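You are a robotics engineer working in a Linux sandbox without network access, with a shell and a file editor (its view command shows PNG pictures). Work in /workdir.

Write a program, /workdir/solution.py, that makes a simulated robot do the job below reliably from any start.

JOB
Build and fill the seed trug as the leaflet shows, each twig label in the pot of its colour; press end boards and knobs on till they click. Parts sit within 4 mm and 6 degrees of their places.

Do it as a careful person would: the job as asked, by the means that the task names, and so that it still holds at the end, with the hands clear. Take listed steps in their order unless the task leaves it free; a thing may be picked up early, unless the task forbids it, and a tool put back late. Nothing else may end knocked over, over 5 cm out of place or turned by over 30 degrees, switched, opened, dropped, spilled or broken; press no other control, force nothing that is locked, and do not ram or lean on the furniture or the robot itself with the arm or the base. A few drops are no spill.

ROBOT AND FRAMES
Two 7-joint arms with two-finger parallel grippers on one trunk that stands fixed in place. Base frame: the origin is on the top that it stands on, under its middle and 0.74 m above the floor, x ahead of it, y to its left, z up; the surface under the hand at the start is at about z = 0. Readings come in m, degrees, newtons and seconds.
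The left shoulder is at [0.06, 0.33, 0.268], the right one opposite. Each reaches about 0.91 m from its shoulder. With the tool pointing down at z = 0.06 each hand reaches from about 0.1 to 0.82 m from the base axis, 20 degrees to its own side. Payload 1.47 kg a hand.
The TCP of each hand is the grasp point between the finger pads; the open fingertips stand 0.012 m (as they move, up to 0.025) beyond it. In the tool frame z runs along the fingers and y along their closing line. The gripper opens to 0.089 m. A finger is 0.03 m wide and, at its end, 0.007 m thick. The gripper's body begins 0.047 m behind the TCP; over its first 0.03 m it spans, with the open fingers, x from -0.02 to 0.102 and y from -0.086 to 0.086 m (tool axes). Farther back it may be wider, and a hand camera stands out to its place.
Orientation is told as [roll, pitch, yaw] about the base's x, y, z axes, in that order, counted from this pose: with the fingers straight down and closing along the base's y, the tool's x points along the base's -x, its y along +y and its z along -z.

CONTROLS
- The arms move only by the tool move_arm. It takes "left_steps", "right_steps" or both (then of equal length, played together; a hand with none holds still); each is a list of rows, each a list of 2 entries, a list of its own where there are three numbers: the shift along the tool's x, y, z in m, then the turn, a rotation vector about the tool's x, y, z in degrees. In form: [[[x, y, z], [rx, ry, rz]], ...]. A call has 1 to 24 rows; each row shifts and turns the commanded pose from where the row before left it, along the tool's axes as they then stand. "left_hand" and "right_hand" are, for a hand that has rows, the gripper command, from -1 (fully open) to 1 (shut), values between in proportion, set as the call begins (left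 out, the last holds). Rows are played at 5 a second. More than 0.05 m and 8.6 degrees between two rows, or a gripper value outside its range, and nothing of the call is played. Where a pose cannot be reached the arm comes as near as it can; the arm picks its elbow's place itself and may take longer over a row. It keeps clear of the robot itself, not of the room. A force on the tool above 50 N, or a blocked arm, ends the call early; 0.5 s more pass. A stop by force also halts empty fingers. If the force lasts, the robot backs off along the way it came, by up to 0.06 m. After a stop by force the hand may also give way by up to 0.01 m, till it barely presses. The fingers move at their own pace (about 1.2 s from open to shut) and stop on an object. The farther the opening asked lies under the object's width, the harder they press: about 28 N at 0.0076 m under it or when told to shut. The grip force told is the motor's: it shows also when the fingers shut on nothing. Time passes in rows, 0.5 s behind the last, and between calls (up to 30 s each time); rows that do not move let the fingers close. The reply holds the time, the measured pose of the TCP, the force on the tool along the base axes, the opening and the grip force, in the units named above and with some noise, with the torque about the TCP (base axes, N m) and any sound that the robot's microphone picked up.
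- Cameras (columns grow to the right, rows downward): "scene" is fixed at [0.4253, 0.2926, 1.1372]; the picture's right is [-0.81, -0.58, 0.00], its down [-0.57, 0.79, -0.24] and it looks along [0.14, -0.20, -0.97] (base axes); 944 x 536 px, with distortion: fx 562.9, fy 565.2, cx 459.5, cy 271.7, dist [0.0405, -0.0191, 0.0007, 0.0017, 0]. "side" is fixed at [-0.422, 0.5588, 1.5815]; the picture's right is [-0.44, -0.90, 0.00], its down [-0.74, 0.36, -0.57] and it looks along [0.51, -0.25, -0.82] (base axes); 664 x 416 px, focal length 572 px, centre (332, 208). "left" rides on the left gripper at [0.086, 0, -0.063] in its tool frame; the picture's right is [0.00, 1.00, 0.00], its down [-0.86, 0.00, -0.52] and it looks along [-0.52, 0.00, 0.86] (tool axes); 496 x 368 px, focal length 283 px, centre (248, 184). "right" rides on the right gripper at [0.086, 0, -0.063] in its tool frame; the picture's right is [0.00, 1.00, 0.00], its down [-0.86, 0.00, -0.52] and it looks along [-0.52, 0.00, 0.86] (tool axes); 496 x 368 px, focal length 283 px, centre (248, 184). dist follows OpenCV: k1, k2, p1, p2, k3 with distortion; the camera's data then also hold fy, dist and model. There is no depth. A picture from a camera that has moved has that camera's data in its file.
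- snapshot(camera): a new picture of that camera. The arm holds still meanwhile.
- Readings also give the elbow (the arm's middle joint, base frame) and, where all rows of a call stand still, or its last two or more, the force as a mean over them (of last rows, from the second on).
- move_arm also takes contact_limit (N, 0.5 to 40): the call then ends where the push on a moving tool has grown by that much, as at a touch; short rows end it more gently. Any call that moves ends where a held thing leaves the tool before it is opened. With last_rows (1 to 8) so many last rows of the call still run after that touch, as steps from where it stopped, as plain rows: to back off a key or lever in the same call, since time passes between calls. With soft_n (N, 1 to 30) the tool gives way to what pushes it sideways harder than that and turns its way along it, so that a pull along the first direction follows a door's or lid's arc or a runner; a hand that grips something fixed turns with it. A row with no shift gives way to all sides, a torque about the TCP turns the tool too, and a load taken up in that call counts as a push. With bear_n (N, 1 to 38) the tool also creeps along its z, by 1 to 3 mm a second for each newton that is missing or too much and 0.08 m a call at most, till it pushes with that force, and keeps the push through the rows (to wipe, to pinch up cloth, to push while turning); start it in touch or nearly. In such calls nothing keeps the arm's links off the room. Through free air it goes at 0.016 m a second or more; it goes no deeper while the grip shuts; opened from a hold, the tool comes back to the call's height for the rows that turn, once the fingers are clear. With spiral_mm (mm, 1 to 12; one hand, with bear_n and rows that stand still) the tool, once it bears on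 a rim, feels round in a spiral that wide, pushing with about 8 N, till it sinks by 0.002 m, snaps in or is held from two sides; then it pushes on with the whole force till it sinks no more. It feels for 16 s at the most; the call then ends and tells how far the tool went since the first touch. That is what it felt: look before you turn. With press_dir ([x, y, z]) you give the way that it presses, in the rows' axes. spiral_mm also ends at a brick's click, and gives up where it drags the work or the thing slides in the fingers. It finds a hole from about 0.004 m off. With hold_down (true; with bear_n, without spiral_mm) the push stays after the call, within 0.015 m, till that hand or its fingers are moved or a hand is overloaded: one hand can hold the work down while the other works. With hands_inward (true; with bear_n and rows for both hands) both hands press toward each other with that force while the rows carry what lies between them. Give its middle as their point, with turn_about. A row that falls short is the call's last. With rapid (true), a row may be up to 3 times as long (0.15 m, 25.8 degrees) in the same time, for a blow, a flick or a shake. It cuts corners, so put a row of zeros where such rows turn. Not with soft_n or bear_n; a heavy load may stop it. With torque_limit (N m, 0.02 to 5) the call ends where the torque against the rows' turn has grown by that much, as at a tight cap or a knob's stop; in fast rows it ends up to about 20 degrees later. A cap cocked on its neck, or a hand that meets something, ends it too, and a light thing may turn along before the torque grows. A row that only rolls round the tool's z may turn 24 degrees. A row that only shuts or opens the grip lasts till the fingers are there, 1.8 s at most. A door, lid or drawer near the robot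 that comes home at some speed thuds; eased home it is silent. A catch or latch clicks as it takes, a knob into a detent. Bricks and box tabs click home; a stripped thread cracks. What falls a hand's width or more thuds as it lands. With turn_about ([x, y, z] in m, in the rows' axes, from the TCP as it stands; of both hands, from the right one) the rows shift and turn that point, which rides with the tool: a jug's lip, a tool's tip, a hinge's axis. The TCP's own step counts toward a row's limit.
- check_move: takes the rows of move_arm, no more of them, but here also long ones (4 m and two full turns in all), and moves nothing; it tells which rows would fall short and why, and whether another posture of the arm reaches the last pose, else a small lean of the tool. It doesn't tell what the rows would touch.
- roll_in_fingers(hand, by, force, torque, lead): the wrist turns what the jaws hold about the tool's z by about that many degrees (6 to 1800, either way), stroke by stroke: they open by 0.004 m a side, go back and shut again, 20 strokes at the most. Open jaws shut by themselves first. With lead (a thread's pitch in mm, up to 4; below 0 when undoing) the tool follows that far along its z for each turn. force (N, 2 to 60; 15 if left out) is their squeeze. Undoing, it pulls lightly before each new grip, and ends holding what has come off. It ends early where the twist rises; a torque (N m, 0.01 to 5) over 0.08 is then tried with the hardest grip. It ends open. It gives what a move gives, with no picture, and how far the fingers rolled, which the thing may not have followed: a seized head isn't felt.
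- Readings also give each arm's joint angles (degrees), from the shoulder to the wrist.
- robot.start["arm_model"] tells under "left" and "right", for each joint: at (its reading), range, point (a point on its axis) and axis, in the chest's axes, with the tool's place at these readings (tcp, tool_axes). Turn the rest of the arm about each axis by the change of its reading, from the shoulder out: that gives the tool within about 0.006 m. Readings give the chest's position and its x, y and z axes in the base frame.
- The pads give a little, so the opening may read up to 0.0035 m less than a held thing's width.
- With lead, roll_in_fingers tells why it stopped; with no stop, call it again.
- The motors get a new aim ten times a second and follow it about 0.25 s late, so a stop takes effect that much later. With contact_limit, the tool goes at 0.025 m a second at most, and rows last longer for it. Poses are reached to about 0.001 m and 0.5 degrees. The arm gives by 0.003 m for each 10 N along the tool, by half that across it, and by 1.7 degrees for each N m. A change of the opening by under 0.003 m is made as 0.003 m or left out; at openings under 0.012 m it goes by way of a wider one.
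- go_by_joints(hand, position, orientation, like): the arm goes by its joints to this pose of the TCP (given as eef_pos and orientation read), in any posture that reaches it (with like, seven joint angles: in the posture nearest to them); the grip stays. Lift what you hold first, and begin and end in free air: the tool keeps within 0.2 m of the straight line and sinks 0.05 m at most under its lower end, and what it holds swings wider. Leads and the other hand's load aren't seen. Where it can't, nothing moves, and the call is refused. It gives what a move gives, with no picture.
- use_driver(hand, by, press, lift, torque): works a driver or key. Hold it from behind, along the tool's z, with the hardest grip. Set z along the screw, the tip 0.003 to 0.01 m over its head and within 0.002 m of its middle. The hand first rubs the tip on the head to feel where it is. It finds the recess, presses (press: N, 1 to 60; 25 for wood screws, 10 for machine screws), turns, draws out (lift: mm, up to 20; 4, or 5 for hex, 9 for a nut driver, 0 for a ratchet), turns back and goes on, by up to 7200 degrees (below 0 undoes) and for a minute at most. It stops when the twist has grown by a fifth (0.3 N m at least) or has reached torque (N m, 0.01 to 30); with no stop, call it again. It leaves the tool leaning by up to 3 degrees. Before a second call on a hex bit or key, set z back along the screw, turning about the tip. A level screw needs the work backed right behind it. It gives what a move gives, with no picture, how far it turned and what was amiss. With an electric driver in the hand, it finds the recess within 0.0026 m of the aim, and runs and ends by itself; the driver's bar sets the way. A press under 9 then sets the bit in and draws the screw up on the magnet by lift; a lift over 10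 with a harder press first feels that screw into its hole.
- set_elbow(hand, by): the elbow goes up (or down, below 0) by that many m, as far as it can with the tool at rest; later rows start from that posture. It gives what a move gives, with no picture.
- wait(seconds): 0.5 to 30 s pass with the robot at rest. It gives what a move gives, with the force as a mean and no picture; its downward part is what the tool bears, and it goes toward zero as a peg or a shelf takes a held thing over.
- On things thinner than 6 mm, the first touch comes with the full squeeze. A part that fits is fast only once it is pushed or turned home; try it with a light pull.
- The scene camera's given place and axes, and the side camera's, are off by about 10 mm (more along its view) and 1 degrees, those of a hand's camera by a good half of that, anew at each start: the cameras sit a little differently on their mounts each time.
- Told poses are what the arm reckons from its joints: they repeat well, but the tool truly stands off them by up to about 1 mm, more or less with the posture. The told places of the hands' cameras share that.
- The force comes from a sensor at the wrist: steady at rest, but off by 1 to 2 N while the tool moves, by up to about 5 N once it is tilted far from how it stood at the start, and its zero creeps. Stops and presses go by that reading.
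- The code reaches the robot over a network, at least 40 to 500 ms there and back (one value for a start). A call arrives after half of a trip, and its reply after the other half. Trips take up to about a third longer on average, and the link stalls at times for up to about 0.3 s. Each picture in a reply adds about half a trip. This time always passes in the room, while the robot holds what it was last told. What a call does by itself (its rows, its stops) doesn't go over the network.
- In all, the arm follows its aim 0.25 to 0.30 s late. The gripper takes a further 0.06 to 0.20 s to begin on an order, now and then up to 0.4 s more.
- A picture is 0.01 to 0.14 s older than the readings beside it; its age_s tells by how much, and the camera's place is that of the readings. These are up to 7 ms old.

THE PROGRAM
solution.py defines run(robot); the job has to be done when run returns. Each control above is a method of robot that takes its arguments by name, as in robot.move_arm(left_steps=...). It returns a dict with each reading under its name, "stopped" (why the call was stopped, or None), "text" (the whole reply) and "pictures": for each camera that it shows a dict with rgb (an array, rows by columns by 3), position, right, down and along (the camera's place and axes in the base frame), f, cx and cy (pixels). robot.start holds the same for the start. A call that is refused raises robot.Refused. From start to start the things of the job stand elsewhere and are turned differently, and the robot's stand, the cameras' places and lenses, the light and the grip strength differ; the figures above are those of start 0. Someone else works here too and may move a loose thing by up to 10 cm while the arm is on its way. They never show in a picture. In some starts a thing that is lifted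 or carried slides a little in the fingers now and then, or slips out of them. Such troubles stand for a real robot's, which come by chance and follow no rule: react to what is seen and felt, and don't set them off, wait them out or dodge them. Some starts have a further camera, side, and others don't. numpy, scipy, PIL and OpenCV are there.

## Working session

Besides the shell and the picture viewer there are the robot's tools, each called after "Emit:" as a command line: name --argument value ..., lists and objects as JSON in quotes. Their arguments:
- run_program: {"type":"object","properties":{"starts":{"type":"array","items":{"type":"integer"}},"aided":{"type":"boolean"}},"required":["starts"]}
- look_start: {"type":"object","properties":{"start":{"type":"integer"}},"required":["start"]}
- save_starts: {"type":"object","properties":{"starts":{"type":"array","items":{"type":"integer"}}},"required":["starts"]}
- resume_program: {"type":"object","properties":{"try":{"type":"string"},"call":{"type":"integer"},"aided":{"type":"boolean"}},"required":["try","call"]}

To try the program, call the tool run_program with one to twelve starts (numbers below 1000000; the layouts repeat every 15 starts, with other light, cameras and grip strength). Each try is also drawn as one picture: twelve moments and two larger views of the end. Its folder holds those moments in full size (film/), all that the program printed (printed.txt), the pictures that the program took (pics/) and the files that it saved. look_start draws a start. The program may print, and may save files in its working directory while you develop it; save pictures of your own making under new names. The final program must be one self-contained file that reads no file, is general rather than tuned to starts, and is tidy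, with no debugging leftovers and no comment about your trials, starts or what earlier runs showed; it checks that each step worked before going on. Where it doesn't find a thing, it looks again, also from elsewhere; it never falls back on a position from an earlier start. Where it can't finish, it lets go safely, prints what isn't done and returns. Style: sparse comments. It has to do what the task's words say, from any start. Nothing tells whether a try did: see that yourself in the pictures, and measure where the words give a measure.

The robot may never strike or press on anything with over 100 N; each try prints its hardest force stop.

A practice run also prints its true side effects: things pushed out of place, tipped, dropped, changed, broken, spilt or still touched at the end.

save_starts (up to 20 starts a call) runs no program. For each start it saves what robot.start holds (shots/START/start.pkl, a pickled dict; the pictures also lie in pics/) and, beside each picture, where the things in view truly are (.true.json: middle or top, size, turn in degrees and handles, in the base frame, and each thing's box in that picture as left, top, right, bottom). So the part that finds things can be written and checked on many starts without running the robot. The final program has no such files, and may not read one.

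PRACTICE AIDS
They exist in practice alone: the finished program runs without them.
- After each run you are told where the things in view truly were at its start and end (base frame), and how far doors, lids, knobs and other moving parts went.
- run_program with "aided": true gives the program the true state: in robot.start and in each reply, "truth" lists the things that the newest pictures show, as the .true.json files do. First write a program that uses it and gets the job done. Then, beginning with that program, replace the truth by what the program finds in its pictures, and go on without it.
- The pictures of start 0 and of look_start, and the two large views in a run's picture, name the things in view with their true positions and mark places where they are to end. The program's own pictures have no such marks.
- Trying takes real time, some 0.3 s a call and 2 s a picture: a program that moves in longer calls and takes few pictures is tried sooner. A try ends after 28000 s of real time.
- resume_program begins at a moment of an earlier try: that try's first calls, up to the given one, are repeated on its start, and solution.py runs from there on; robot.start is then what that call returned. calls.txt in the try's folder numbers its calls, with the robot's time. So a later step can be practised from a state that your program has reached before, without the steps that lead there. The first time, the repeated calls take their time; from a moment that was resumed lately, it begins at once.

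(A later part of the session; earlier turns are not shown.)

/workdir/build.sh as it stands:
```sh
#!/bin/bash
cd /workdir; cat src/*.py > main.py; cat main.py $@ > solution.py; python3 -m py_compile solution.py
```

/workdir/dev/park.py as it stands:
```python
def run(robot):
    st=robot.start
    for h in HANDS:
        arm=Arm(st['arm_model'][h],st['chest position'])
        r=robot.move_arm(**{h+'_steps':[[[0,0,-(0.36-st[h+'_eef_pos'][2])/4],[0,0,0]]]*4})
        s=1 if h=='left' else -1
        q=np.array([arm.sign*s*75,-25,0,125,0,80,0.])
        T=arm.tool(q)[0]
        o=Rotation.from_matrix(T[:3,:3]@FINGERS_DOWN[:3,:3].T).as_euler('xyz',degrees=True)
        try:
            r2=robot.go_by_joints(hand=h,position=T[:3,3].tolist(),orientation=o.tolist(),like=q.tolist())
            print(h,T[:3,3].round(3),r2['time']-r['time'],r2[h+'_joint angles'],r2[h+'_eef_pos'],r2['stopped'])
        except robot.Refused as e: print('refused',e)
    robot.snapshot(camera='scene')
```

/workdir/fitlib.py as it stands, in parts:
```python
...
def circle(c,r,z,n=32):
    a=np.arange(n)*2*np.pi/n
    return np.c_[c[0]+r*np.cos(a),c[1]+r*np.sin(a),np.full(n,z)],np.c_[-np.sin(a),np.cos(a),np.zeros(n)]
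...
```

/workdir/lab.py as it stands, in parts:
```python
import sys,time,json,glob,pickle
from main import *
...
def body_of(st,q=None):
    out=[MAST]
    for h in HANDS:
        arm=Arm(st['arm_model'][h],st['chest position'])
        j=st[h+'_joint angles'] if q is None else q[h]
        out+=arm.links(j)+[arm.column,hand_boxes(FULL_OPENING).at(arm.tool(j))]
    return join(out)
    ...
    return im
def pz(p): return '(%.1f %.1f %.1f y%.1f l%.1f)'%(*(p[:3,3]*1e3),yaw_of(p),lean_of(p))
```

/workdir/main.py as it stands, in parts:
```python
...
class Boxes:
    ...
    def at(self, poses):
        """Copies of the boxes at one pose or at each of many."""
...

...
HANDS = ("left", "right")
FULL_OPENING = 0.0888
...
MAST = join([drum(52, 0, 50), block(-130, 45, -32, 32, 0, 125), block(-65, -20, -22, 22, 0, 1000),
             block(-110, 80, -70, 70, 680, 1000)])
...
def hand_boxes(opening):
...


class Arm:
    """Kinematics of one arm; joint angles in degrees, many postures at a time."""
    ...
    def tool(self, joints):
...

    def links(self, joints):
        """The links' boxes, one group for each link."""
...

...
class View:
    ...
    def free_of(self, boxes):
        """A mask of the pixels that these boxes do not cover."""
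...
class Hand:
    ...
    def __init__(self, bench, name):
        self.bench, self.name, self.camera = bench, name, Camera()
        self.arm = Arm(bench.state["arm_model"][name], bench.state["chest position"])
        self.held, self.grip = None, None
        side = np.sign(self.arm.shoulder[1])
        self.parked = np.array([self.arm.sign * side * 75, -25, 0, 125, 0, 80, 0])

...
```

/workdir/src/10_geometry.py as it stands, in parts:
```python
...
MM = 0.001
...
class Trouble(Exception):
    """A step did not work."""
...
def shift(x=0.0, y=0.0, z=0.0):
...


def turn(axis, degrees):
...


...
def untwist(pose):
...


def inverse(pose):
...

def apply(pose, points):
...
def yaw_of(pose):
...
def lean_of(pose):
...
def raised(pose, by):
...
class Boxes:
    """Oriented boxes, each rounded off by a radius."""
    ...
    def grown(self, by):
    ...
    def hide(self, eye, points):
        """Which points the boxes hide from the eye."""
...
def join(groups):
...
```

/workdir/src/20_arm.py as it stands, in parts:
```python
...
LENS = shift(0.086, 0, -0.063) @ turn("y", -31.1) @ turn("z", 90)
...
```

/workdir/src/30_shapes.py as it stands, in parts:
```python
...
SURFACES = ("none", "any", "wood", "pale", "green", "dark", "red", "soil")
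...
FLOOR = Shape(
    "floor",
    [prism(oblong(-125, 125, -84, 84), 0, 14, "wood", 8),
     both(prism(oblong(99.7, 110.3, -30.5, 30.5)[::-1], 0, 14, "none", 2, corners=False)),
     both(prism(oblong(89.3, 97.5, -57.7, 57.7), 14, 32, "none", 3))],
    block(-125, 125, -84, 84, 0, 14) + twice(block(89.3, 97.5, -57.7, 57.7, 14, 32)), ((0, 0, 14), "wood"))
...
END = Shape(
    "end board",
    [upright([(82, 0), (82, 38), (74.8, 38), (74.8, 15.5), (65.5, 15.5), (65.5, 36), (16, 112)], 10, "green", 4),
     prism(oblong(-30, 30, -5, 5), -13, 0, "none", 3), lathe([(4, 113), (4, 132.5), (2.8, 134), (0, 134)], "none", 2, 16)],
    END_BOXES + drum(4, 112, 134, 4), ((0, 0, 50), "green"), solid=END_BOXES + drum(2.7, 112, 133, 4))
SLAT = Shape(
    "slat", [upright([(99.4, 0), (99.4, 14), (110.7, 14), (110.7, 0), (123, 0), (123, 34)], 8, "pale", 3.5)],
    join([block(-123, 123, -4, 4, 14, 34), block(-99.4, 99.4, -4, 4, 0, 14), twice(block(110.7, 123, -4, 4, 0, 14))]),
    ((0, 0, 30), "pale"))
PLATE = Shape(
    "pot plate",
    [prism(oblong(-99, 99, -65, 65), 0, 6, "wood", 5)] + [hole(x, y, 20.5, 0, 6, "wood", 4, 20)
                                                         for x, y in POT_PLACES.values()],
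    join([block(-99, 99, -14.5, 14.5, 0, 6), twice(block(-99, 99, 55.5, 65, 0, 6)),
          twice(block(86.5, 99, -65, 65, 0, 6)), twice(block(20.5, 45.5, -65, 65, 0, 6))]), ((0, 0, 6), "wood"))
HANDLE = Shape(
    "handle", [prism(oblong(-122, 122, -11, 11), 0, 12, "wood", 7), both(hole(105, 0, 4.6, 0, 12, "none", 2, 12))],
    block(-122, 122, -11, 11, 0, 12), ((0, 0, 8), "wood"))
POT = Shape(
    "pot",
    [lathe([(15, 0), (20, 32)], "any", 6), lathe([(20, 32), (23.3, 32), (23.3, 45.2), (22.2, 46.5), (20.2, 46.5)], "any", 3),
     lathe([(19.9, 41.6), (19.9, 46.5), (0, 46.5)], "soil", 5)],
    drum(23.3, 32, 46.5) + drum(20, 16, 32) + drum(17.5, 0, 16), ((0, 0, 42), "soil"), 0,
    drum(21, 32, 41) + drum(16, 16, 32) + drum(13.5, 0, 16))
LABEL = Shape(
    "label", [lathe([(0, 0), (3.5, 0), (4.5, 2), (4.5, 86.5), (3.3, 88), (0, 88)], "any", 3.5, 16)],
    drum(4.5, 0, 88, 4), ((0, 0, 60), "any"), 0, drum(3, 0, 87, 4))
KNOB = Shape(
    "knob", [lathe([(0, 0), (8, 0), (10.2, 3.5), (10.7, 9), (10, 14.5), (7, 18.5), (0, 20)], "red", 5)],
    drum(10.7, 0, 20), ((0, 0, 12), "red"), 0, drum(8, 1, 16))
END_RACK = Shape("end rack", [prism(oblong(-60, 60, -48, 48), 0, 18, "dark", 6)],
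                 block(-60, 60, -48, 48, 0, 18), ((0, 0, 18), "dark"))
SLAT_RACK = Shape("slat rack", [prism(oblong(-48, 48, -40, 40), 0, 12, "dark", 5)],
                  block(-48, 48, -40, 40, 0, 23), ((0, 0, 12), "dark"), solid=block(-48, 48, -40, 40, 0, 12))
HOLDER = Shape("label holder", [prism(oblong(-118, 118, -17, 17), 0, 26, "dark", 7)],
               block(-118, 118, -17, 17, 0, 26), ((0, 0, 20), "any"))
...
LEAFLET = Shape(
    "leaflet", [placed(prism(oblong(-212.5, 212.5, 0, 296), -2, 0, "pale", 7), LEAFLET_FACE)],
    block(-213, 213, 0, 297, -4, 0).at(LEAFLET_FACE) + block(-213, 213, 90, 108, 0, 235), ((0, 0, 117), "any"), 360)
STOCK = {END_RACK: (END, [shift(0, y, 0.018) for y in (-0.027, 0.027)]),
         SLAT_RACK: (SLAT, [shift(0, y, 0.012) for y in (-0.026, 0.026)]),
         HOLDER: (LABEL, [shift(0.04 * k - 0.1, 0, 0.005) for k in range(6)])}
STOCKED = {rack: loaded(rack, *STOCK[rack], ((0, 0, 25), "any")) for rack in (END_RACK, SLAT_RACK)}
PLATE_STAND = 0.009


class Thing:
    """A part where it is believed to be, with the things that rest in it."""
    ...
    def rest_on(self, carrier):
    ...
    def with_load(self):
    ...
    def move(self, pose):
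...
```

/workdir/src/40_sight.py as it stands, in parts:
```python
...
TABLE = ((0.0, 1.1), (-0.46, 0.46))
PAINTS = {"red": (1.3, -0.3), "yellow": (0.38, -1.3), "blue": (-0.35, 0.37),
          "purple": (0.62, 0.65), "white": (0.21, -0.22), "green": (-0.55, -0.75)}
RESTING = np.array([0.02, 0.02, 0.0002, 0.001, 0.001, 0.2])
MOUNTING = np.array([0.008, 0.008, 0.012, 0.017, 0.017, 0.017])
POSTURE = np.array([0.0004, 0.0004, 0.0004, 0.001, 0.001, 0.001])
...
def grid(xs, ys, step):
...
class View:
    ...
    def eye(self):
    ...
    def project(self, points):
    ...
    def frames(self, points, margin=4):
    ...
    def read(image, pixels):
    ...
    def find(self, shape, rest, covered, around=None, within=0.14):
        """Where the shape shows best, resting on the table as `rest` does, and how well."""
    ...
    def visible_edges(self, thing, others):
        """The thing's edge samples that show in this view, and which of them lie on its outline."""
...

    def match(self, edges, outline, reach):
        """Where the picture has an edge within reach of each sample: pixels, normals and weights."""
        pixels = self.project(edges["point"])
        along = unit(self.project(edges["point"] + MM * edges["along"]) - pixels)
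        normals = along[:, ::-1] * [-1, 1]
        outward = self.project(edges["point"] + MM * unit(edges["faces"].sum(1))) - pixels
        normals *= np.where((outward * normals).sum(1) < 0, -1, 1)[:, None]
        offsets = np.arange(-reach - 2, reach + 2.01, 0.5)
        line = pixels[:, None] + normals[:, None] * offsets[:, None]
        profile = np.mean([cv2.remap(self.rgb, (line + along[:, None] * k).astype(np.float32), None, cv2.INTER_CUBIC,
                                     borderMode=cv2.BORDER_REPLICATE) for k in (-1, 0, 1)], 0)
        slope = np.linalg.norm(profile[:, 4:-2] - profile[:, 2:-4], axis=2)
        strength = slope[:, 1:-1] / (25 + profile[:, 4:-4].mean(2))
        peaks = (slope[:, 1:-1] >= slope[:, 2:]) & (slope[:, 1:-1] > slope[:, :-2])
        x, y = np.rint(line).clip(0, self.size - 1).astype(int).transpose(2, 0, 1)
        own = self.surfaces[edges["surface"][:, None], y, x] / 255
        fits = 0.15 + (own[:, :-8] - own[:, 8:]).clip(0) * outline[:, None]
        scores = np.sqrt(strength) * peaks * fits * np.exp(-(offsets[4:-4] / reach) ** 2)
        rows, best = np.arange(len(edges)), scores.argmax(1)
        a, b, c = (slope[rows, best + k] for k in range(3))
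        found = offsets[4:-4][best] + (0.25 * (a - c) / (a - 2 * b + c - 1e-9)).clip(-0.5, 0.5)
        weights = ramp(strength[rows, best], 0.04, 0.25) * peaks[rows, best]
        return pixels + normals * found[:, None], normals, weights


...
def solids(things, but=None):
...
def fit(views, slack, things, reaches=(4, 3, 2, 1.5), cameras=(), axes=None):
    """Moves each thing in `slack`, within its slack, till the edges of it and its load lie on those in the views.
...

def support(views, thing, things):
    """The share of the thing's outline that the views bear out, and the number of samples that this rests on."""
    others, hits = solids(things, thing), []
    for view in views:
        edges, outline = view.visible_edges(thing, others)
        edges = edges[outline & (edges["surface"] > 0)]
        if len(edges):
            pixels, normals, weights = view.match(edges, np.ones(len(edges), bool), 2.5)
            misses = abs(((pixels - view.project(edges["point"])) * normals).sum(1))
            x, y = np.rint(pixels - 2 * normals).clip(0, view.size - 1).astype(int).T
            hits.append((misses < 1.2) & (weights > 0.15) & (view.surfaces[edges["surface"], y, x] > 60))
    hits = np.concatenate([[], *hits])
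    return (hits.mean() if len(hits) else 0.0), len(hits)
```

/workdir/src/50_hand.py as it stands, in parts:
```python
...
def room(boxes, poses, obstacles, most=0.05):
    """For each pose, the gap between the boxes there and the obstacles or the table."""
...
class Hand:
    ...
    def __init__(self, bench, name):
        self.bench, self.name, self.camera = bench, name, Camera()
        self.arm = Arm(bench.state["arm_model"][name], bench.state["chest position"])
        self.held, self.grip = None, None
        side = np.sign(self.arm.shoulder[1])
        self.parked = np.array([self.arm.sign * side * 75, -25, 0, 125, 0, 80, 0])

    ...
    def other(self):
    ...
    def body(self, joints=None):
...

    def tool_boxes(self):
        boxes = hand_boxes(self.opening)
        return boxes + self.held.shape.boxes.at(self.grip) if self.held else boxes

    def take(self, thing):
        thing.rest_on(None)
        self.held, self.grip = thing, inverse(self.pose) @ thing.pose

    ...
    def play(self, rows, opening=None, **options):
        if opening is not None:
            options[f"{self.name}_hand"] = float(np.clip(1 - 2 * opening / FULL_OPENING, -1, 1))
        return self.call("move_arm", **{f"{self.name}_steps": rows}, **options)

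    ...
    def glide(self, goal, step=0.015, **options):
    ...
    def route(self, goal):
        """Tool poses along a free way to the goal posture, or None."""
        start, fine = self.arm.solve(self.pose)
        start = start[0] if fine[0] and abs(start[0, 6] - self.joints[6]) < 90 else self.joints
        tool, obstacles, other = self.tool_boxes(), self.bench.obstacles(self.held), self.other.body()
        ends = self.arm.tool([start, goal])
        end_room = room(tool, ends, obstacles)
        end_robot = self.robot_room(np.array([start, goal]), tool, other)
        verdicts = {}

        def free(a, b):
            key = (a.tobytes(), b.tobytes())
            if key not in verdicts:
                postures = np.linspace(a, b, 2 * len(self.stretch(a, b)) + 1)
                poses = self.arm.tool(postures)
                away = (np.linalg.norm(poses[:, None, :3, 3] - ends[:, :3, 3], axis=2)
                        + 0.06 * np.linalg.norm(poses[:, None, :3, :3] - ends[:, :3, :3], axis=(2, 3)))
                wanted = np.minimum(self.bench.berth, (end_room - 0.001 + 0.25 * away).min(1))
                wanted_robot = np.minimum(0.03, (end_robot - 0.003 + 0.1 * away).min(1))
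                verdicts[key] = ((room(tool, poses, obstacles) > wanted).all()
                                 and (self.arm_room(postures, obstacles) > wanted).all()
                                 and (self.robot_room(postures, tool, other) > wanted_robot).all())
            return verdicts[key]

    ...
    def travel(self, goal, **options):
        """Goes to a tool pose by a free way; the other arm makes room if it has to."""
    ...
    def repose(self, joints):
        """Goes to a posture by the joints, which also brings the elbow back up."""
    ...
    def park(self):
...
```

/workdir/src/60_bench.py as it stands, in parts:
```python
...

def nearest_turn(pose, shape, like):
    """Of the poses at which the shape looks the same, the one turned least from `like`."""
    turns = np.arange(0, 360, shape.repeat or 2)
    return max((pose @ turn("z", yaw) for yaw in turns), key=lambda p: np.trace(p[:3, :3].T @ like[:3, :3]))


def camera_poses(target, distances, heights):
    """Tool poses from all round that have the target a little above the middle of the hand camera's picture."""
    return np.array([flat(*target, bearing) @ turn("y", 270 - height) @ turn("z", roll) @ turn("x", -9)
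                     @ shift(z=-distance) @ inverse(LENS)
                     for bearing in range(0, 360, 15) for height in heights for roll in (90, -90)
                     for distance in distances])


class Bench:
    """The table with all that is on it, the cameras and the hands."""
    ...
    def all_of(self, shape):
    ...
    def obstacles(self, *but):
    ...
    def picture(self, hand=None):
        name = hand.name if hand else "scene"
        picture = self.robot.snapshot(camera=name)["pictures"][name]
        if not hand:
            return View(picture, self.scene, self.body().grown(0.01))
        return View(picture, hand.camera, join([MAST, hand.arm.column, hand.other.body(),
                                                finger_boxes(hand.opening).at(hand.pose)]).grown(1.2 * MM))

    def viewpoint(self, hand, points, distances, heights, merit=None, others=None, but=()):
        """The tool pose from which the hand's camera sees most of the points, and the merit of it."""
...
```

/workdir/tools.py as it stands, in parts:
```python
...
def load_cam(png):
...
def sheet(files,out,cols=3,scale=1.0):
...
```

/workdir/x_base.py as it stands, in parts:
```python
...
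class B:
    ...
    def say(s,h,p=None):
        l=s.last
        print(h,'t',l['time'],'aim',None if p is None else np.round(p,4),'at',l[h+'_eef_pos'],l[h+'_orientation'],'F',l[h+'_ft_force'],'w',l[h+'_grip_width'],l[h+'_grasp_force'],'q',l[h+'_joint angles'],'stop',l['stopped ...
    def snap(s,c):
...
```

```bash
cd /workdir && python3 - <<'E'
p='/workdir/src/60_bench.py';s=open(p).read()
s=s.replace('''turn("z", roll) @ turn("x", -9)
                     @ shift(z=-distance) @ inverse(LENS)''','''turn("z", roll)
                     @ shift(z=-distance) @ turn("x", -9) @ inverse(LENS)''')
s=s.replace('''def nearest_turn(''','''NEEDED = {FLOOR: 1, LEAFLET: 1, PLATE: 1, END_RACK: 1, SLAT_RACK: 1, HANDLE: 1, HOLDER: 1, POT: 6, KNOB: 2}


def nearest_turn(''')
s=s.rstrip('\n')+'''

    def look_at(self, points, distances=(0.24, 0.32, 0.42), heights=(45, 60, 75), merit=None, hands=None, but=()):
        """A picture of the points by the free hand that sees them best."""
        hands = hands or [hand for hand in self.hands if not hand.held]
        options = [(*self.viewpoint(hand, points, distances, heights, merit, hand.other.body_to_stay(), but), hand)
                   for hand in hands]
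        for pose, score, hand in sorted(options, key=lambda option: -option[1]):
            if pose is not None:
                hand.travel(pose)
                return self.picture(hand)
        raise Trouble("no place to look from")

    def place_by_sight(self, thing, views, slack=RESTING):
        """Fits a thing and its load to the views: True if they bear it out, False if not, None if it hardly shows."""
        before = thing.pose
        if support(views, thing.with_load(), self.things)[1] < 12:
            return None
        fit(views, {thing: slack}, self.things, (6, 4, 2.5, 1.5))
        if support(views, thing.with_load(), self.things)[0] > 0.5:
            return True
        thing.move(before)
        return False

    def find_again(self, thing, views, near=True):
        """Searches the views for a thing that no longer stands where it did."""
        before = thing.pose
        covered = self.obstacles(*thing.with_load())
        rest = turn("z", -yaw_of(before)) @ shift(*-before[:2, 3]) @ before
        for view in views:
            pose, score = view.find(thing.shape, rest, covered, before[:3, 3] if near else None)
            if score > 0.5:
                thing.move(nearest_turn(pose, thing.shape, before))
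                if self.place_by_sight(thing, views):
                    return True
                thing.move(before)
        return False

    def notice(self, views):
        """Brings what is believed up to date with the views; returns the things that they bear out."""
        seen = []
        for thing in self.things:
            if not thing.carrier and thing.shape is not LEAFLET and all(hand.held is not thing for hand in self.hands):
                there = self.place_by_sight(thing, views, NUDGED)
                if there or (there is False and self.find_again(thing, views)):
                    seen += thing.with_load()
        for thing in seen:
            if thing.shape in PAINTED:
                thing.tints += [tint for view in views for tint in view.tint(thing, solids(self.things, thing))]
        return seen

    def take_stock(self, view):
        """Adds the things that are still missing and show in the view."""
        for shape, count in NEEDED.items():
            while len(self.all_of(shape)) < count:
                rest = shift(z=PLATE_STAND if shape is PLATE else 0)
                pose, score = view.find(STOCKED.get(shape, shape), rest, self.obstacles().grown(2 * MM))
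                if score < (0.72 if shape.radius < 0.05 or shape is HANDLE else 0.5):
                    break
                thing = Thing(shape, pose)
                part, places = STOCK.get(shape, (None, []))
                self.things += [thing] + [Thing(part, pose @ place, thing) for place in places]

    def missing(self):
        return [shape for shape, count in NEEDED.items() if len(self.all_of(shape)) < count]

    def forget(self, thing):
        self.things = [other for other in self.things if other not in thing.with_load()]

    def register(self, view, anchor):
        """Nudges a view whose camera is not yet set right till the anchor shows where it is believed to be."""
        pose, score = view.find(anchor.shape, np.eye(4), Boxes(), anchor.pose[:3, 3], 0.05)
        if score > 0.6:
            change = anchor.pose @ inverse(nearest_turn(pose, anchor.shape, anchor.pose))
            view.nudge = view.nudge @ inverse(view.pose) @ change @ view.pose
        return score > 0.6

    def calibrate(self, overview):
        """Sets the cameras right on their mounts by looking at the floor from several sides."""
        floor = self.all_of(FLOOR)[0]
        views = []
        for hand in self.hands:
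            own = []

            def novelty(lenses):
                likeness = [np.einsum("nij,ij->n", lenses[:, :3, :3], view.told[:3, :3]) for view in own]
                return 3.2 - np.max(likeness, 0).clip(0.3) if own else 1.0

            for _ in range(3):
                own.append(self.look_at(outline_points(floor), (0.27, 0.33, 0.4), (50, 65, 80), novelty, [hand], [floor]))
            views += own
        views = [view for view in [*views, overview] if self.register(view, floor)]
        cameras = [hand.camera for hand in self.hands]
        fit(views, {floor: RESTING * 2}, [floor], (6, 4, 3, 2, 1.5), cameras + [self.scene])
        good = [view for view in views if support([view], [floor], [floor])[0] > 0.4
                and abs(untwist(view.nudge) / POSTURE).max() < 5]
        return views if all(sum(view.camera is camera for view in good) == 3 for camera in cameras) else None

    def survey(self):
        """Finds every part, first in the scene camera's picture and then with the hands' cameras."""
        for hand in self.hands:
            hand.glide(raised(hand.pose, max(0.36 - hand.pose[2, 3], 0.01)), 0.03)
            hand.repose(hand.parked)
        for _ in range(3):
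            overview = self.picture()
            self.things = []
            self.take_stock(overview)
            views = self.calibrate(overview)
            if views:
                break
            for hand in self.hands:
                hand.park()
        else:
            raise Trouble("the cameras could not be set right on the floor")
        self.things = self.all_of(FLOOR)
        for view in reversed(views):
            self.take_stock(view)
        self.berth = 0.02
        self.table = overview.table_top()
        seen = [thing for view in views[:-1] for thing in self.notice([view])]
        for _ in range(16):
            unseen = [thing for thing in self.things if thing.shape is not LEAFLET
                      and (thing not in seen or (thing.shape in PAINTED and not thing.tints))]
            if not unseen:
                break
            thing = unseen[0].carrier or unseen[0]
            view = self.look_at(outline_points(*thing.with_load()), but=thing.with_load())
            seen += self.notice([view])
            if thing not in seen:
                self.forget(thing)
            self.take_stock(view)
        self.name_colours()

    def name_colours(self):
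        for shape in PAINTED:
            things = self.all_of(shape)
            tints = [np.average([t[1:] for t in thing.tints], 0, [t[0] for t in thing.tints]) for thing in things]
            misses = np.linalg.norm(np.array(tints)[:, None] - list(PAINTS.values()), axis=2)
            for k, paint in zip(*linear_sum_assignment(misses ** 2)):
                things[k].colour = list(PAINTS)[paint]


def outline_points(*things):
    return np.concatenate([apply(thing.pose, thing.shape.edges["point"][:90 // len(things)]) for thing in things])


'''
open(p,'w').write(s)

p='/workdir/src/40_sight.py';s=open(p).read()
s=s.replace('''def support(views, thing, things):
    """The share of the thing's outline that the views bear out, and the number of samples that this rests on."""
    others, hits = solids(things, thing), []
    for view in views:
        edges, outline = view.visible_edges(thing, others)''','''def support(views, parts, things):
    """The share of the parts' outlines that the views bear out, and the number of samples that this rests on."""
    hits = []
    for part, view in itertools.product(parts, views):
        edges, outline = view.visible_edges(part, solids(things, part))''')
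s=s.replace('''MOUNTING =''','''NUDGED = np.array([0.003, 0.003, 0.0002, 0.001, 0.001, 0.03])
MOUNTING =''')
s=s.replace('''    def match(self''','''    def tint(self, thing, others):
        """The colour of the thing's paint as (weight, red, blue), if it shows."""
        points = apply(thing.pose, PAINTED[thing.shape])
        points = points[self.frames(points)]
        points = points[~(others + self.body).hide(self.eye, points)]
        if len(points) < len(PAINTED[thing.shape]) / 3:
            return []
        r, g, b = self.read(self.logs, self.project(points)).T
        return [(len(points) / np.linalg.norm(points[0] - self.eye) ** 4, np.median(r - g), np.median(b - g))]

    def table_top(self):
        """The outline of the table's top, as far as it shows."""
        spots = grid(*TABLE, 0.01)
        blue = (self.read(self.surfaces[SURFACES.index("any")], self.project(spots)) < 60) & self.frames(spots)
        blue = cv2.erode(blue.reshape(len(np.unique(spots[:, 1])), -1).astype(np.uint8), np.ones((3, 3)))
        return cv2.convexHull(spots[blue.ravel() > 0, :2].astype(np.float32))

    def match(self''')
open(p,'w').write(s)

p='/workdir/src/30_shapes.py';s=open(p).read()
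s=s.replace('''PLATE_STAND = 0.009
''','''PLATE_STAND = 0.009
PAINTED = {shape: np.array([apply(turn("z", yaw), (r * MM, 0, z * MM)) for yaw in range(0, 360, 15)])
           for shape, r, z in ((POT, 21.8, 45), (LABEL, 1.5, 83))}
''')
open(p,'w').write(s)

p='/workdir/src/50_hand.py';s=open(p).read()
s=s.replace('''    def tool_boxes(self):''','''    def body_to_stay(self):
        """Its body where it stands if it holds something, else where it would wait."""
        return self.body(None if self.held else self.parked)

    def tool_boxes(self):''')
s=s.replace('''        self.held, self.grip = None, None
''','''        self.held, self.grip, self.held_width = None, None, 0.0
''')
s=s.replace("self.held, self.grip = thing, inverse(self.pose) @ thing.pose","self.held, self.grip, self.held_width = thing, inverse(self.pose) @ thing.pose, self.opening")
s=s.replace('''                verdicts[key] = ((room(tool, poses, obstacles) > wanted).all()
''','''                cruise = np.minimum(0.07, (end_height - 0.002 + 0.4 * away).min(1))
                verdicts[key] = ((room(tool, poses, Boxes(), 1.0) > cruise).all()
                                 and (room(tool, poses, obstacles) > wanted).all()
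''')
s=s.replace("        end_room = room(tool, ends, obstacles)\n","        end_room, end_height = room(tool, ends, obstacles), room(tool, ends, Boxes(), 1.0)\n")
open(p,'w').write(s)
E
cat > dev/00_log.py <<'E'


# ======== development only
import time as _time, pickle as _pickle, traceback as _tb
_T0=_time.time()
def pz(p): return '(%.1f %.1f %.1f y%.1f l%.1f)'%(*(p[:3,3]*1e3),yaw_of(p),lean_of(p))
def dz(a,b):
    d=untwist(inverse(a)@b); return '[%.1f %.1f %.1f | %.1f %.1f %.1f]'%(*(d[:3]*1e3),*np.degrees(d[3:]))
_LOG=[]
def log(*a):
    _LOG.append('%3d %s'%(Spy.calls,' '.join(map(str,a))))
    if len(_LOG)%20==0: flush()
def flush(): open('log.txt','w').write('\n'.join(_LOG)+'\n')
class Spy:
    calls=0; pics=[]
    def __init__(s,r): s.r=r; s.start=r.start; s.Refused=r.Refused
    def __getattr__(s,m):
        def f(**k):
            Spy.calls+=1
            o=getattr(s.r,m)(**k)
            if m=='snapshot': return o
            h=k.get('hand') or ('left' if 'left_steps' in k else 'right')
            if m=='check_move': log('check',o['text']); return o
            extra=[l for l in o['text'].split('\n') if not l.startswith(('left_','right_','time','chest'))]
            log('  .',m[:4],h[0],len(k.get(h+'_steps',[])),{a:(round(b,2) if isinstance(b,float) else b) for a,b in k.items() if not a.endswith('steps') and m=='move_arm'} or '','t%.0f'%o['time'],
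                (np.array(o[h+'_eef_pos'])*1e3).round(1).tolist(),'F',o[h+'_ft_force'],'w%.1f'%(o[h+'_grip_width']*1e3),'q',np.round(o[h+'_joint angles']).astype(int).tolist(),o['stopped'] or '',' | '.join(extra)[:260])
            return o
        return f
def _draw(view,things,S=2):
    im=cv2.resize((255*(view.rgb/255)**.75).astype(np.uint8),None,fx=S,fy=S,interpolation=cv2.INTER_CUBIC)
    for t in things:
        e,o=view.visible_edges(t,solids(things,t))
        for u,k in zip((view.project(e['point'])+.5)*S-.5,o):
            cv2.circle(im,(int(round(u[0])),int(round(u[1]))),1,(255,0,255) if k else (0,255,255),-1)
    return im
def _freeze(bench):
    return dict(things=[(t.shape.name,t.pose,t.colour,bench.things.index(t.carrier) if t.carrier in bench.things else -1,t.tints) for t in bench.things],
        cams={h.name:(h.camera.pose,h.camera.table) for h in bench.hands}|{'scene':(bench.scene.pose,bench.scene.table)},
        held={h.name:(bench.things.index(h.held),h.grip,h.held_width) for h in bench.hands if h.held},table=bench.table,berth=bench.berth,
        state={k:v for k,v in bench.state.items() if k not in('pictures','truth','text')})
def _thaw(bench,d):
    shapes={s.name:s for s in (FLOOR,END,SLAT,PLATE,HANDLE,POT,LABEL,KNOB,END_RACK,SLAT_RACK,HOLDER,LEAFLET)}
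    bench.things=[Thing(shapes[n],p) for n,p,*_ in d['things']]
    for t,(n,p,c,k,ti) in zip(bench.things,d['things']):
        t.colour,t.tints=c,list(ti)
        if k>=0: t.rest_on(bench.things[k])
    for h in bench.hands:
        h.camera.pose,h.camera.table=d['cams'][h.name]
        h.held=None
        if h.name in d['held']: k,h.grip,h.held_width=d['held'][h.name]; h.held=bench.things[k]
    bench.scene.pose,bench.scene.table=d['cams']['scene']; bench.table=d['table']; bench.berth=d['berth']
_SNAPS={}
_pic=Bench.picture
def _picture(self,hand=None):
    v=_pic(self,hand); v.call=Spy.calls; v.name=hand.name if hand else 'scene'
    _SNAPS[Spy.calls]=(v.name,_freeze(self)); log('PIC',v.name); return v
Bench.picture=_picture
def _wrap(cls,name,show):
    f=getattr(cls,name)
    def g(self,*a,**k):
        t=_time.process_time(); r=f(self,*a,**k); m=show(self,r,*a,**k)
        if m: log(name,m,'cpu%.1f'%(_time.process_time()-t))
        return r
    setattr(cls,name,g)
_wrap(Bench,'find_again',lambda s,r,t,*a,**k:f'{t} {r} {pz(t.pose)}')
_wrap(Bench,'notice',lambda s,r,v:','.join(str(t)[:9] for t in r if not t.carrier) or '-')
_wrap(Bench,'take_stock',lambda s,r,v:'missing '+str([m.name for m in s.missing()]))
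_wrap(Bench,'calibrate',lambda s,r,v:f'{bool(r)} '+' '.join(dz(np.eye(4),c.pose) for c in [h.camera for h in s.hands]+[s.scene])+' nudges '+' '.join(dz(np.eye(4),x.nudge) for x in r or []))
_wrap(Hand,'route',lambda s,r,g:'NONE' if r is None else None)
def dump(bench):
    flush(); _pickle.dump((_SNAPS,_freeze(bench)),open('snaps.pkl','wb'))
    print('real %.0f s cpu %.0f s'%(_time.time()-_T0,_time.process_time()))
E
cat > dev/survey.py <<'E'
def run(robot):
    b=Bench(Spy(robot))
    try:
        b.survey()
        for t in b.things: log(t,pz(t.pose),np.average([x[1:] for x in t.tints],0,[x[0] for x in t.tints]).round(2) if t.tints else '')
    except Exception: print(_tb.format_exc())
    dump(b)
E
./build.sh dev/00_log.py dev/survey.py; python3 - <<'E'
from lab import *
P=camera_poses(np.array([.5,0,0]),[.3],[59])
print(apply(inverse(P[0]@LENS),[.5,0,0]))
E
```

```text
[-6.16297582e-33 -4.69303395e-02  2.96306502e-01]
```

Emit:
run_program --starts '[0]' --aided true

```text
start 0: the program ran to its end; ended at 98 s after 32 calls; force stops 0; side effects: none; picture: runs/009_start0/film.png
truly, at the start (base frame, m): trug floor middle [0.509, 0.02, 0.016], turned 0.0 degrees; side slat middle [0.189, -0.046, 0.029], turned 174.0 degrees; side slat middle [0.183, -0.098, 0.029], turned 174.0 degrees; pot plate middle [0.772, -0.035, 0.012], turned 177.0 degrees; red thumb pot middle [0.835, 0.201, 0.023], turned 154.0 degrees; red twig label middle [0.207, 0.035, 0.049], turned 173.0 degrees; yellow thumb pot middle [0.1, 0.133, 0.023], turned -73.0 degrees; yellow twig label middle [0.088, 0.05, 0.049], turned 173.0 degrees; blue thumb pot middle [0.229, -0.213, 0.023], turned -89.0 degrees; blue twig label middle [0.286, 0.025, 0.049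], turned 173.0 degrees; purple thumb pot middle [0.216, 0.153, 0.023], turned 89.0 degrees; purple twig label middle [0.128, 0.045, 0.049], turned 173.0 degrees; white thumb pot middle [0.503, 0.222, 0.023], turned 51.0 degrees; white twig label middle [0.167, 0.04, 0.049], turned 173.0 degrees; green thumb pot middle [0.62, 0.287, 0.023], turned 168.0 degrees; green twig label middle [0.247, 0.03, 0.049], turned 173.0 degrees
truly, at the end (base frame, m): trug floor middle [0.509, 0.02, 0.016], turned 0.0 degrees; side slat middle [0.189, -0.046, 0.029], turned 174.0 degrees; side slat middle [0.183, -0.098, 0.029], turned 174.0 degrees; pot plate middle [0.772, -0.035, 0.012], turned 177.0 degrees; red thumb pot middle [0.835, 0.201, 0.023], turned 154.0 degrees; red twig label middle [0.207, 0.035, 0.049], turned 173.0 degrees; yellow thumb pot middle [0.1, 0.133, 0.023], turned -73.0 degrees; yellow twig label middle [0.088, 0.05, 0.049], turned 173.0 degrees; blue thumb pot middle [0.229, -0.213, 0.023], turned -89.0 degrees; blue twig label middle [0.286, 0.025, 0.049], turned 173.0 degrees; purple thumb pot middle [0.216, 0.153, 0.023], turned 89.0 degrees; purple twig label middle [0.128, 0.045, 0.049], turned 173.0 degrees; white twig label middle [0.167, 0.04, 0.049], turned 173.0 degrees; green thumb pot middle [0.62, 0.287, 0.023], turned 168.0 degrees; green twig label middle [0.247, 0.03, 0.049], turned 173.0 degrees; handle bar middle [0.778, -0.158, 0.006], turned 1.0 degrees
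real 44 s cpu 19 s
```

```bash
cd /workdir && ls runs/009_start0; cut -c1-420 runs/009_start0/log.txt
```

```text
calls.txt
film
film.png
log.txt
pics
printed.txt
snaps.pkl
solution.py
  1   . move l 7  t2 [437.7, 151.5, 360.1] F [0.1, -0.3, -0.4] w88.7 q [75, -16, -42, 107, -11, 85, -145]  left joints allow a turn about the tool's z of: [80.0, -330.0]
  2   . go_b l 0  t6 [150.6, 668.3, 326.0] F [0.4, -0.1, -0.2] w88.7 q [-72, -25, -2, 125, -1, 80, 1]  
  3   . move r 7  t8 [414.3, -205.8, 360.1] F [0.2, 0.1, -0.2] w88.7 q [80, -31, -44, 114, -21, 89, -140]  right joints allow a turn about the tool's z of: [340.0, -80.0]
  4   . go_b r 0  t12 [150.0, -668.6, 325.7] F [-0.1, -0.2, 0.2] w88.7 q [-72, -25, -2, 125, -1, 80, 1]  
  5 PIC scene
  5 take_stock missing [] cpu7.4
  6   . move l 15  t23 [483.7, 459.0, 257.7] F [0.2, -0.2, -0.2] w88.7 q [-52, -10, 28, 122, 17, 65, 50]  left joints allow a turn about the tool's z of: [230.0, -130.0]
  7   . move l 14  t26 [508.7, 88.8, 188.6] F [0.1, -0.1, -0.2] w88.7 q [-29, 9, 54, 120, 12, 48, 106]  left joints allow a turn about the tool's z of: [330.0, -70.0]
  8 PIC left
  9   . move l 15  t30 [508.5, 34.7, 194.6] F [0.0, 0.0, -0.2] w88.7 q [-23, 24, 61, 107, -16, 60, 38]  left joints allow a turn about the tool's z of: [240.0, -150.0]
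 10   . move l 15  t34 [507.6, -8.1, 202.7] F [0.1, -0.3, -0.6] w88.7 q [-13, 38, 68, 93, -38, 77, -29]  left joints allow a turn about the tool's z of: [160.0, -220.0]
 11 PIC left
 12   . move l 22  t39 [311.2, 16.5, 163.3] F [0.1, 0.2, 0.1] w88.7 q [9, -22, 65, 154, -73, 42, 136]  left joints allow a turn about the tool's z of: [310.0, -140.0]
 13 PIC left
 14   . move r 19  t43 [532.0, -383.3, 317.4] F [0.1, -0.3, 0.4] w88.7 q [-32, -5, 22, 108, 9, 72, -40]  right joints allow a turn about the tool's z of: [210.0, -130.0]
 15   . move r 18  t48 [508.7, -8.6, 203.0] F [0.1, -0.1, 0.3] w88.7 q [-10, 17, 46, 108, -3, 53, -54]  right joints allow a turn about the tool's z of: [240.0, -150.0]
 16 PIC right
 17   . move r 15  t51 [508.9, -7.6, 202.3] F [-0.1, 0.0, 0.0] w88.7 q [7, 16, 30, 105, -2, 57, 44]  right joints allow a turn about the tool's z of: [130.0, -250.0]
 18   . move r 14  t55 [507.8, -7.9, 201.3] F [0.0, -0.2, 0.0] w88.7 q [19, 16, 18, 102, -3, 61, 127]  right joints allow a turn about the tool's z of: [50.0, -330.0]
 19 PIC right
 20   . move l 17  t59 [401.1, 474.0, 236.0] F [0.5, -0.1, -0.7] w88.7 q [-18, -18, 15, 139, -36, 68, 64]  left joints allow a turn about the tool's z of: [240.0, -190.0]
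 21   . move l 17  t63 [150.6, 667.8, 326.5] F [0.7, -0.2, -0.3] w88.7 q [-38, -30, -29, 125, -14, 82, 14]  left joints allow a turn about the tool's z of: [250.0, -180.0]
 22   . move r 19  t68 [311.4, 16.7, 163.6] F [0.5, -0.5, 0.2] w88.7 q [46, -3, 32, 147, -80, 60, 139]  right joints allow a turn about the tool's z of: [30.0, -310.0]
 23 PIC right
 23 calibrate True [8.7 -2.5 9.3 | 0.5 0.0 0.2] [1.2 2.7 -7.4 | 0.2 -0.1 0.1] [-0.4 -3.1 6.6 | -0.3 -0.2 -0.9] nudges [-0.4 0.1 0.3 | -0.0 -0.1 -0.0] [0.3 -1.2 -0.6 | 0.1 0.1 0.0] [-0.0 0.4 -0.1 | -0.0 -0.0 -0.0] [0.8 -0.2 -0.4 | 0.0 0.1 0.0] [-0.3 0.5 0.1 | -0.0 -0.0 -0.0] [-0.4 -0.4 0.1 | 0.0 -0.1 -0.0] [-0.0 0.0 0.0 | -0.0 -0.0 -0.0] cpu1.8
 23 take_stock missing [] cpu6.9
 23 take_stock missing [] cpu0.0
 23 take_stock missing [] cpu0.0
 23 take_stock missing [] cpu0.0
 23 take_stock missing [] cpu0.0
 23 take_stock missing [] cpu0.0
 23 take_stock missing [] cpu0.0
 23 find_again handle False (779.9 -161.4 0.0 y-0.2 l0.0) cpu0.1
 23 notice floor,pot plate,end rack,slat rack,pot,knob,knob cpu0.3
 23 notice floor,pot plate,end rack,label hol,pot,pot,pot,knob cpu0.2
 23 find_again handle False (779.9 -161.4 0.0 y-0.2 l0.0) cpu0.1
 23 notice floor,pot plate,end rack,pot,pot,knob cpu0.2
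 23 find_again handle False (779.9 -161.4 0.0 y-0.2 l0.0) cpu0.1
 23 notice floor,pot plate,end rack,slat rack,label hol,knob cpu0.3
 23 notice floor,pot plate,end rack,label hol,pot,pot,pot,pot,knob cpu0.2
 23 find_again handle False (779.9 -161.4 0.0 y-0.2 l0.0) cpu0.1
 23 notice floor,pot plate,end rack,label hol,pot,pot,knob cpu0.3
 24   . move r 18  t81 [700.0, -115.0, 135.6] F [-0.1, -0.4, 0.0] w88.7 q [14, 35, 14, 94, -59, 45, 95]  right joints allow a turn about the tool's z of: [80.0, -270.0]
 25 PIC right
 25 notice pot plate,handle cpu0.1
 25 take_stock missing [] cpu0.0
 26   . move r 19  t86 [184.0, 55.7, 204.1] F [0.1, 0.2, 0.2] w88.7 q [33, -8, 39, 127, 1, 65, 147]  right joints allow a turn about the tool's z of: [30.0, -320.0]
 27   . move r 4  t87 [183.4, 53.8, 204.9] F [0.1, 0.3, 0.1] w88.7 q [33, -8, 39, 127, 2, 66, 146]  right joints allow a turn about the tool's z of: [30.0, -320.0]
 28 PIC right
 28 notice floor,slat rack,label hol,pot,pot cpu0.2
 28 take_stock missing [] cpu0.0
 29   . move l 19  t92 [524.1, 644.0, 265.0] F [0.2, -0.1, -0.6] w88.7 q [-18, 5, -12, 111, -17, 49, 31]  left joints allow a turn about the tool's z of: [200.0, -140.0]
 30   . move l 19  t97 [746.2, 176.2, 155.8] F [0.4, -0.3, 0.1] w88.7 q [16, 32, -1, 96, -44, 24, 66]  left joints allow a turn about the tool's z of: [250.0, -140.0]
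 31   . move l 4  t98 [745.5, 176.7, 153.6] F [0.9, -0.1, 0.5] w88.7 q [16, 33, -2, 96, -44, 24, 67]  left joints allow a turn about the tool's z of: [250.0, -130.0]
 32 PIC left
 32 notice pot plate,pot cpu0.1
 32 take_stock missing [] cpu0.0
 32 floor (509.1 18.3 0.2 y179.6 l0.1) 
 32 leaflet (490.2 -307.4 0.0 y178.7 l0.0) 
 32 pot plate (771.5 -34.3 9.1 y176.5 l0.0) 
 32 end rack (518.7 -135.5 -0.1 y5.5 l0.0) 
 32 end board (521.3 -162.3 17.9 y5.5 l0.0) 
 32 end board (516.1 -108.6 17.9 y5.5 l0.0) 
 32 slat rack (186.1 -71.8 -0.0 y173.7 l0.0) 
 32 slat (188.9 -45.9 12.0 y173.7 l0.0) 
 32 slat (183.2 -97.6 12.0 y173.7 l0.0) 
 32 handle (778.0 -158.3 -0.1 y0.6 l0.0) 
 32 label holder (187.5 37.2 -0.0 y172.7 l0.0) 
 32 blue label (286.7 24.4 5.0 y172.7 l0.0) [-0.34  0.42]
 32 green label (247.0 29.5 5.0 y172.7 l0.0) [-0.49 -0.71]
 32 red label (207.4 34.6 5.0 y172.7 l0.0) [ 1.28 -0.26]
 32 white label (167.7 39.7 5.0 y172.7 l0.0) [ 0.2  -0.17]
 32 purple label (128.0 44.8 5.0 y172.7 l0.0) [0.65 0.68]
 32 yellow label (88.3 49.9 5.0 y172.7 l0.0) [ 0.39 -1.41]
 32 green pot (621.3 285.9 -0.0 y0.6 l0.0) [-0.4  -0.68]
 32 purple pot (216.4 152.8 0.0 y-0.2 l0.0) [0.54 0.58]
 32 yellow pot (100.9 133.2 0.0 y0.1 l0.0) [ 0.36 -0.86]
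 32 red pot (835.4 203.1 0.0 y-0.0 l0.0) [ 1.13 -0.24]
 32 white pot (504.3 222.1 0.0 y0.1 l0.0) [ 0.19 -0.18]
 32 blue pot (230.8 -206.9 -0.0 y-0.1 l0.0) [-0.25  0.41]
 32 knob (349.2 -66.3 -0.0 y-0.0 l0.0) 
 32 knob (144.2 -206.5 -0.0 y-0.0 l0.0) 
```

```bash
cd /workdir && cat > lab.py <<'E'
import sys,time,json,glob,pickle,os
exec(open('/workdir/main.py').read()); exec(open('/workdir/dev/00_log.py').read())
from PIL import Image
from tools import load_cam,sheet
ST0=pickle.load(open('/workdir/shots/0/start.pkl','rb'))
def body_of(st,q=None):
    out=[MAST]
    for h in HANDS:
        arm=Arm(st['arm_model'][h],st['chest position'])
        j=st[h+'_joint angles'] if q is None else q[h]
        out+=arm.links(j)+[arm.column,hand_boxes(FULL_OPENING).at(arm.tool(j))]
    return join(out)
def draw(view,things,S=1.0,crop=None,gamma=0.75,body=False):
    im=cv2.resize((255*(view.rgb/255)**gamma).astype(np.uint8),None,fx=S,fy=S,interpolation=cv2.INTER_CUBIC)
    if body:
        m=cv2.resize(view.free_of(view.body),im.shape[1::-1],interpolation=cv2.INTER_NEAREST)
        im[cv2.morphologyEx(m,cv2.MORPH_GRADIENT,np.ones((2,2)))>0]=(255,255,0)
    for t in things:
        e,o=view.visible_edges(t,solids(things,t))
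        for u,k in zip((view.project(e['point'])+.5)*S-.5,o):
            cv2.circle(im,(int(round(u[0])),int(round(u[1]))),int(S>=1.9),(255,0,255) if k else (0,255,255),-1)
    if crop: im=im[max(0,int(crop[1]*S)):int(crop[3]*S),max(0,int(crop[0]*S)):int(crop[2]*S)]
    return im
class Run:
    """Replays the pictures of a run offline."""
    class Refused(Exception): pass
    def __init__(s,name):
        s.dir=glob.glob(f'/workdir/runs/{name}*')[0]; s.snaps,s.final=pickle.load(open(s.dir+'/snaps.pkl','rb')); s.start=ST0
        s.files=sorted(f for f in glob.glob(s.dir+'/pics/*.png') if not os.path.basename(f).startswith('000'))
        s.files.sort(key=lambda f:int(os.path.basename(f).split('_')[0])); s.calls=sorted(s.snaps); s.bench=Bench(s)
    def snapshot(s,camera): return {'pictures':{camera:load_cam(s.files[s.calls.index(s.call)])}}
    def view(s,call,world=None):
        s.call=call; name,d=s.snaps[call]; b=s.bench
        if world!='keep': _thaw(b,d if world is None else s.final if world=='final' else s.snaps[world][1])
        b.state=d['state']
        return _pic(b,next((h for h in b.hands if h.name==name),None))
E
python3 - <<'E'
from lab import *
r=Run('009');print(r.calls,[os.path.basename(f) for f in r.files])
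ims=[draw(r.view(c,'final'),r.bench.things,1.9,body=True) for c in (11,13,28,32)]
sheet(ims,'v/a.png',2)
E
```

```text
[5, 8, 11, 13, 16, 19, 23, 25, 28, 32] ['007_scene.png', '011_left.png', '015_left.png', '018_left.png', '022_right.png', '026_right.png', '031_right.png', '034_right.png', '038_right.png', '043_left.png']
```

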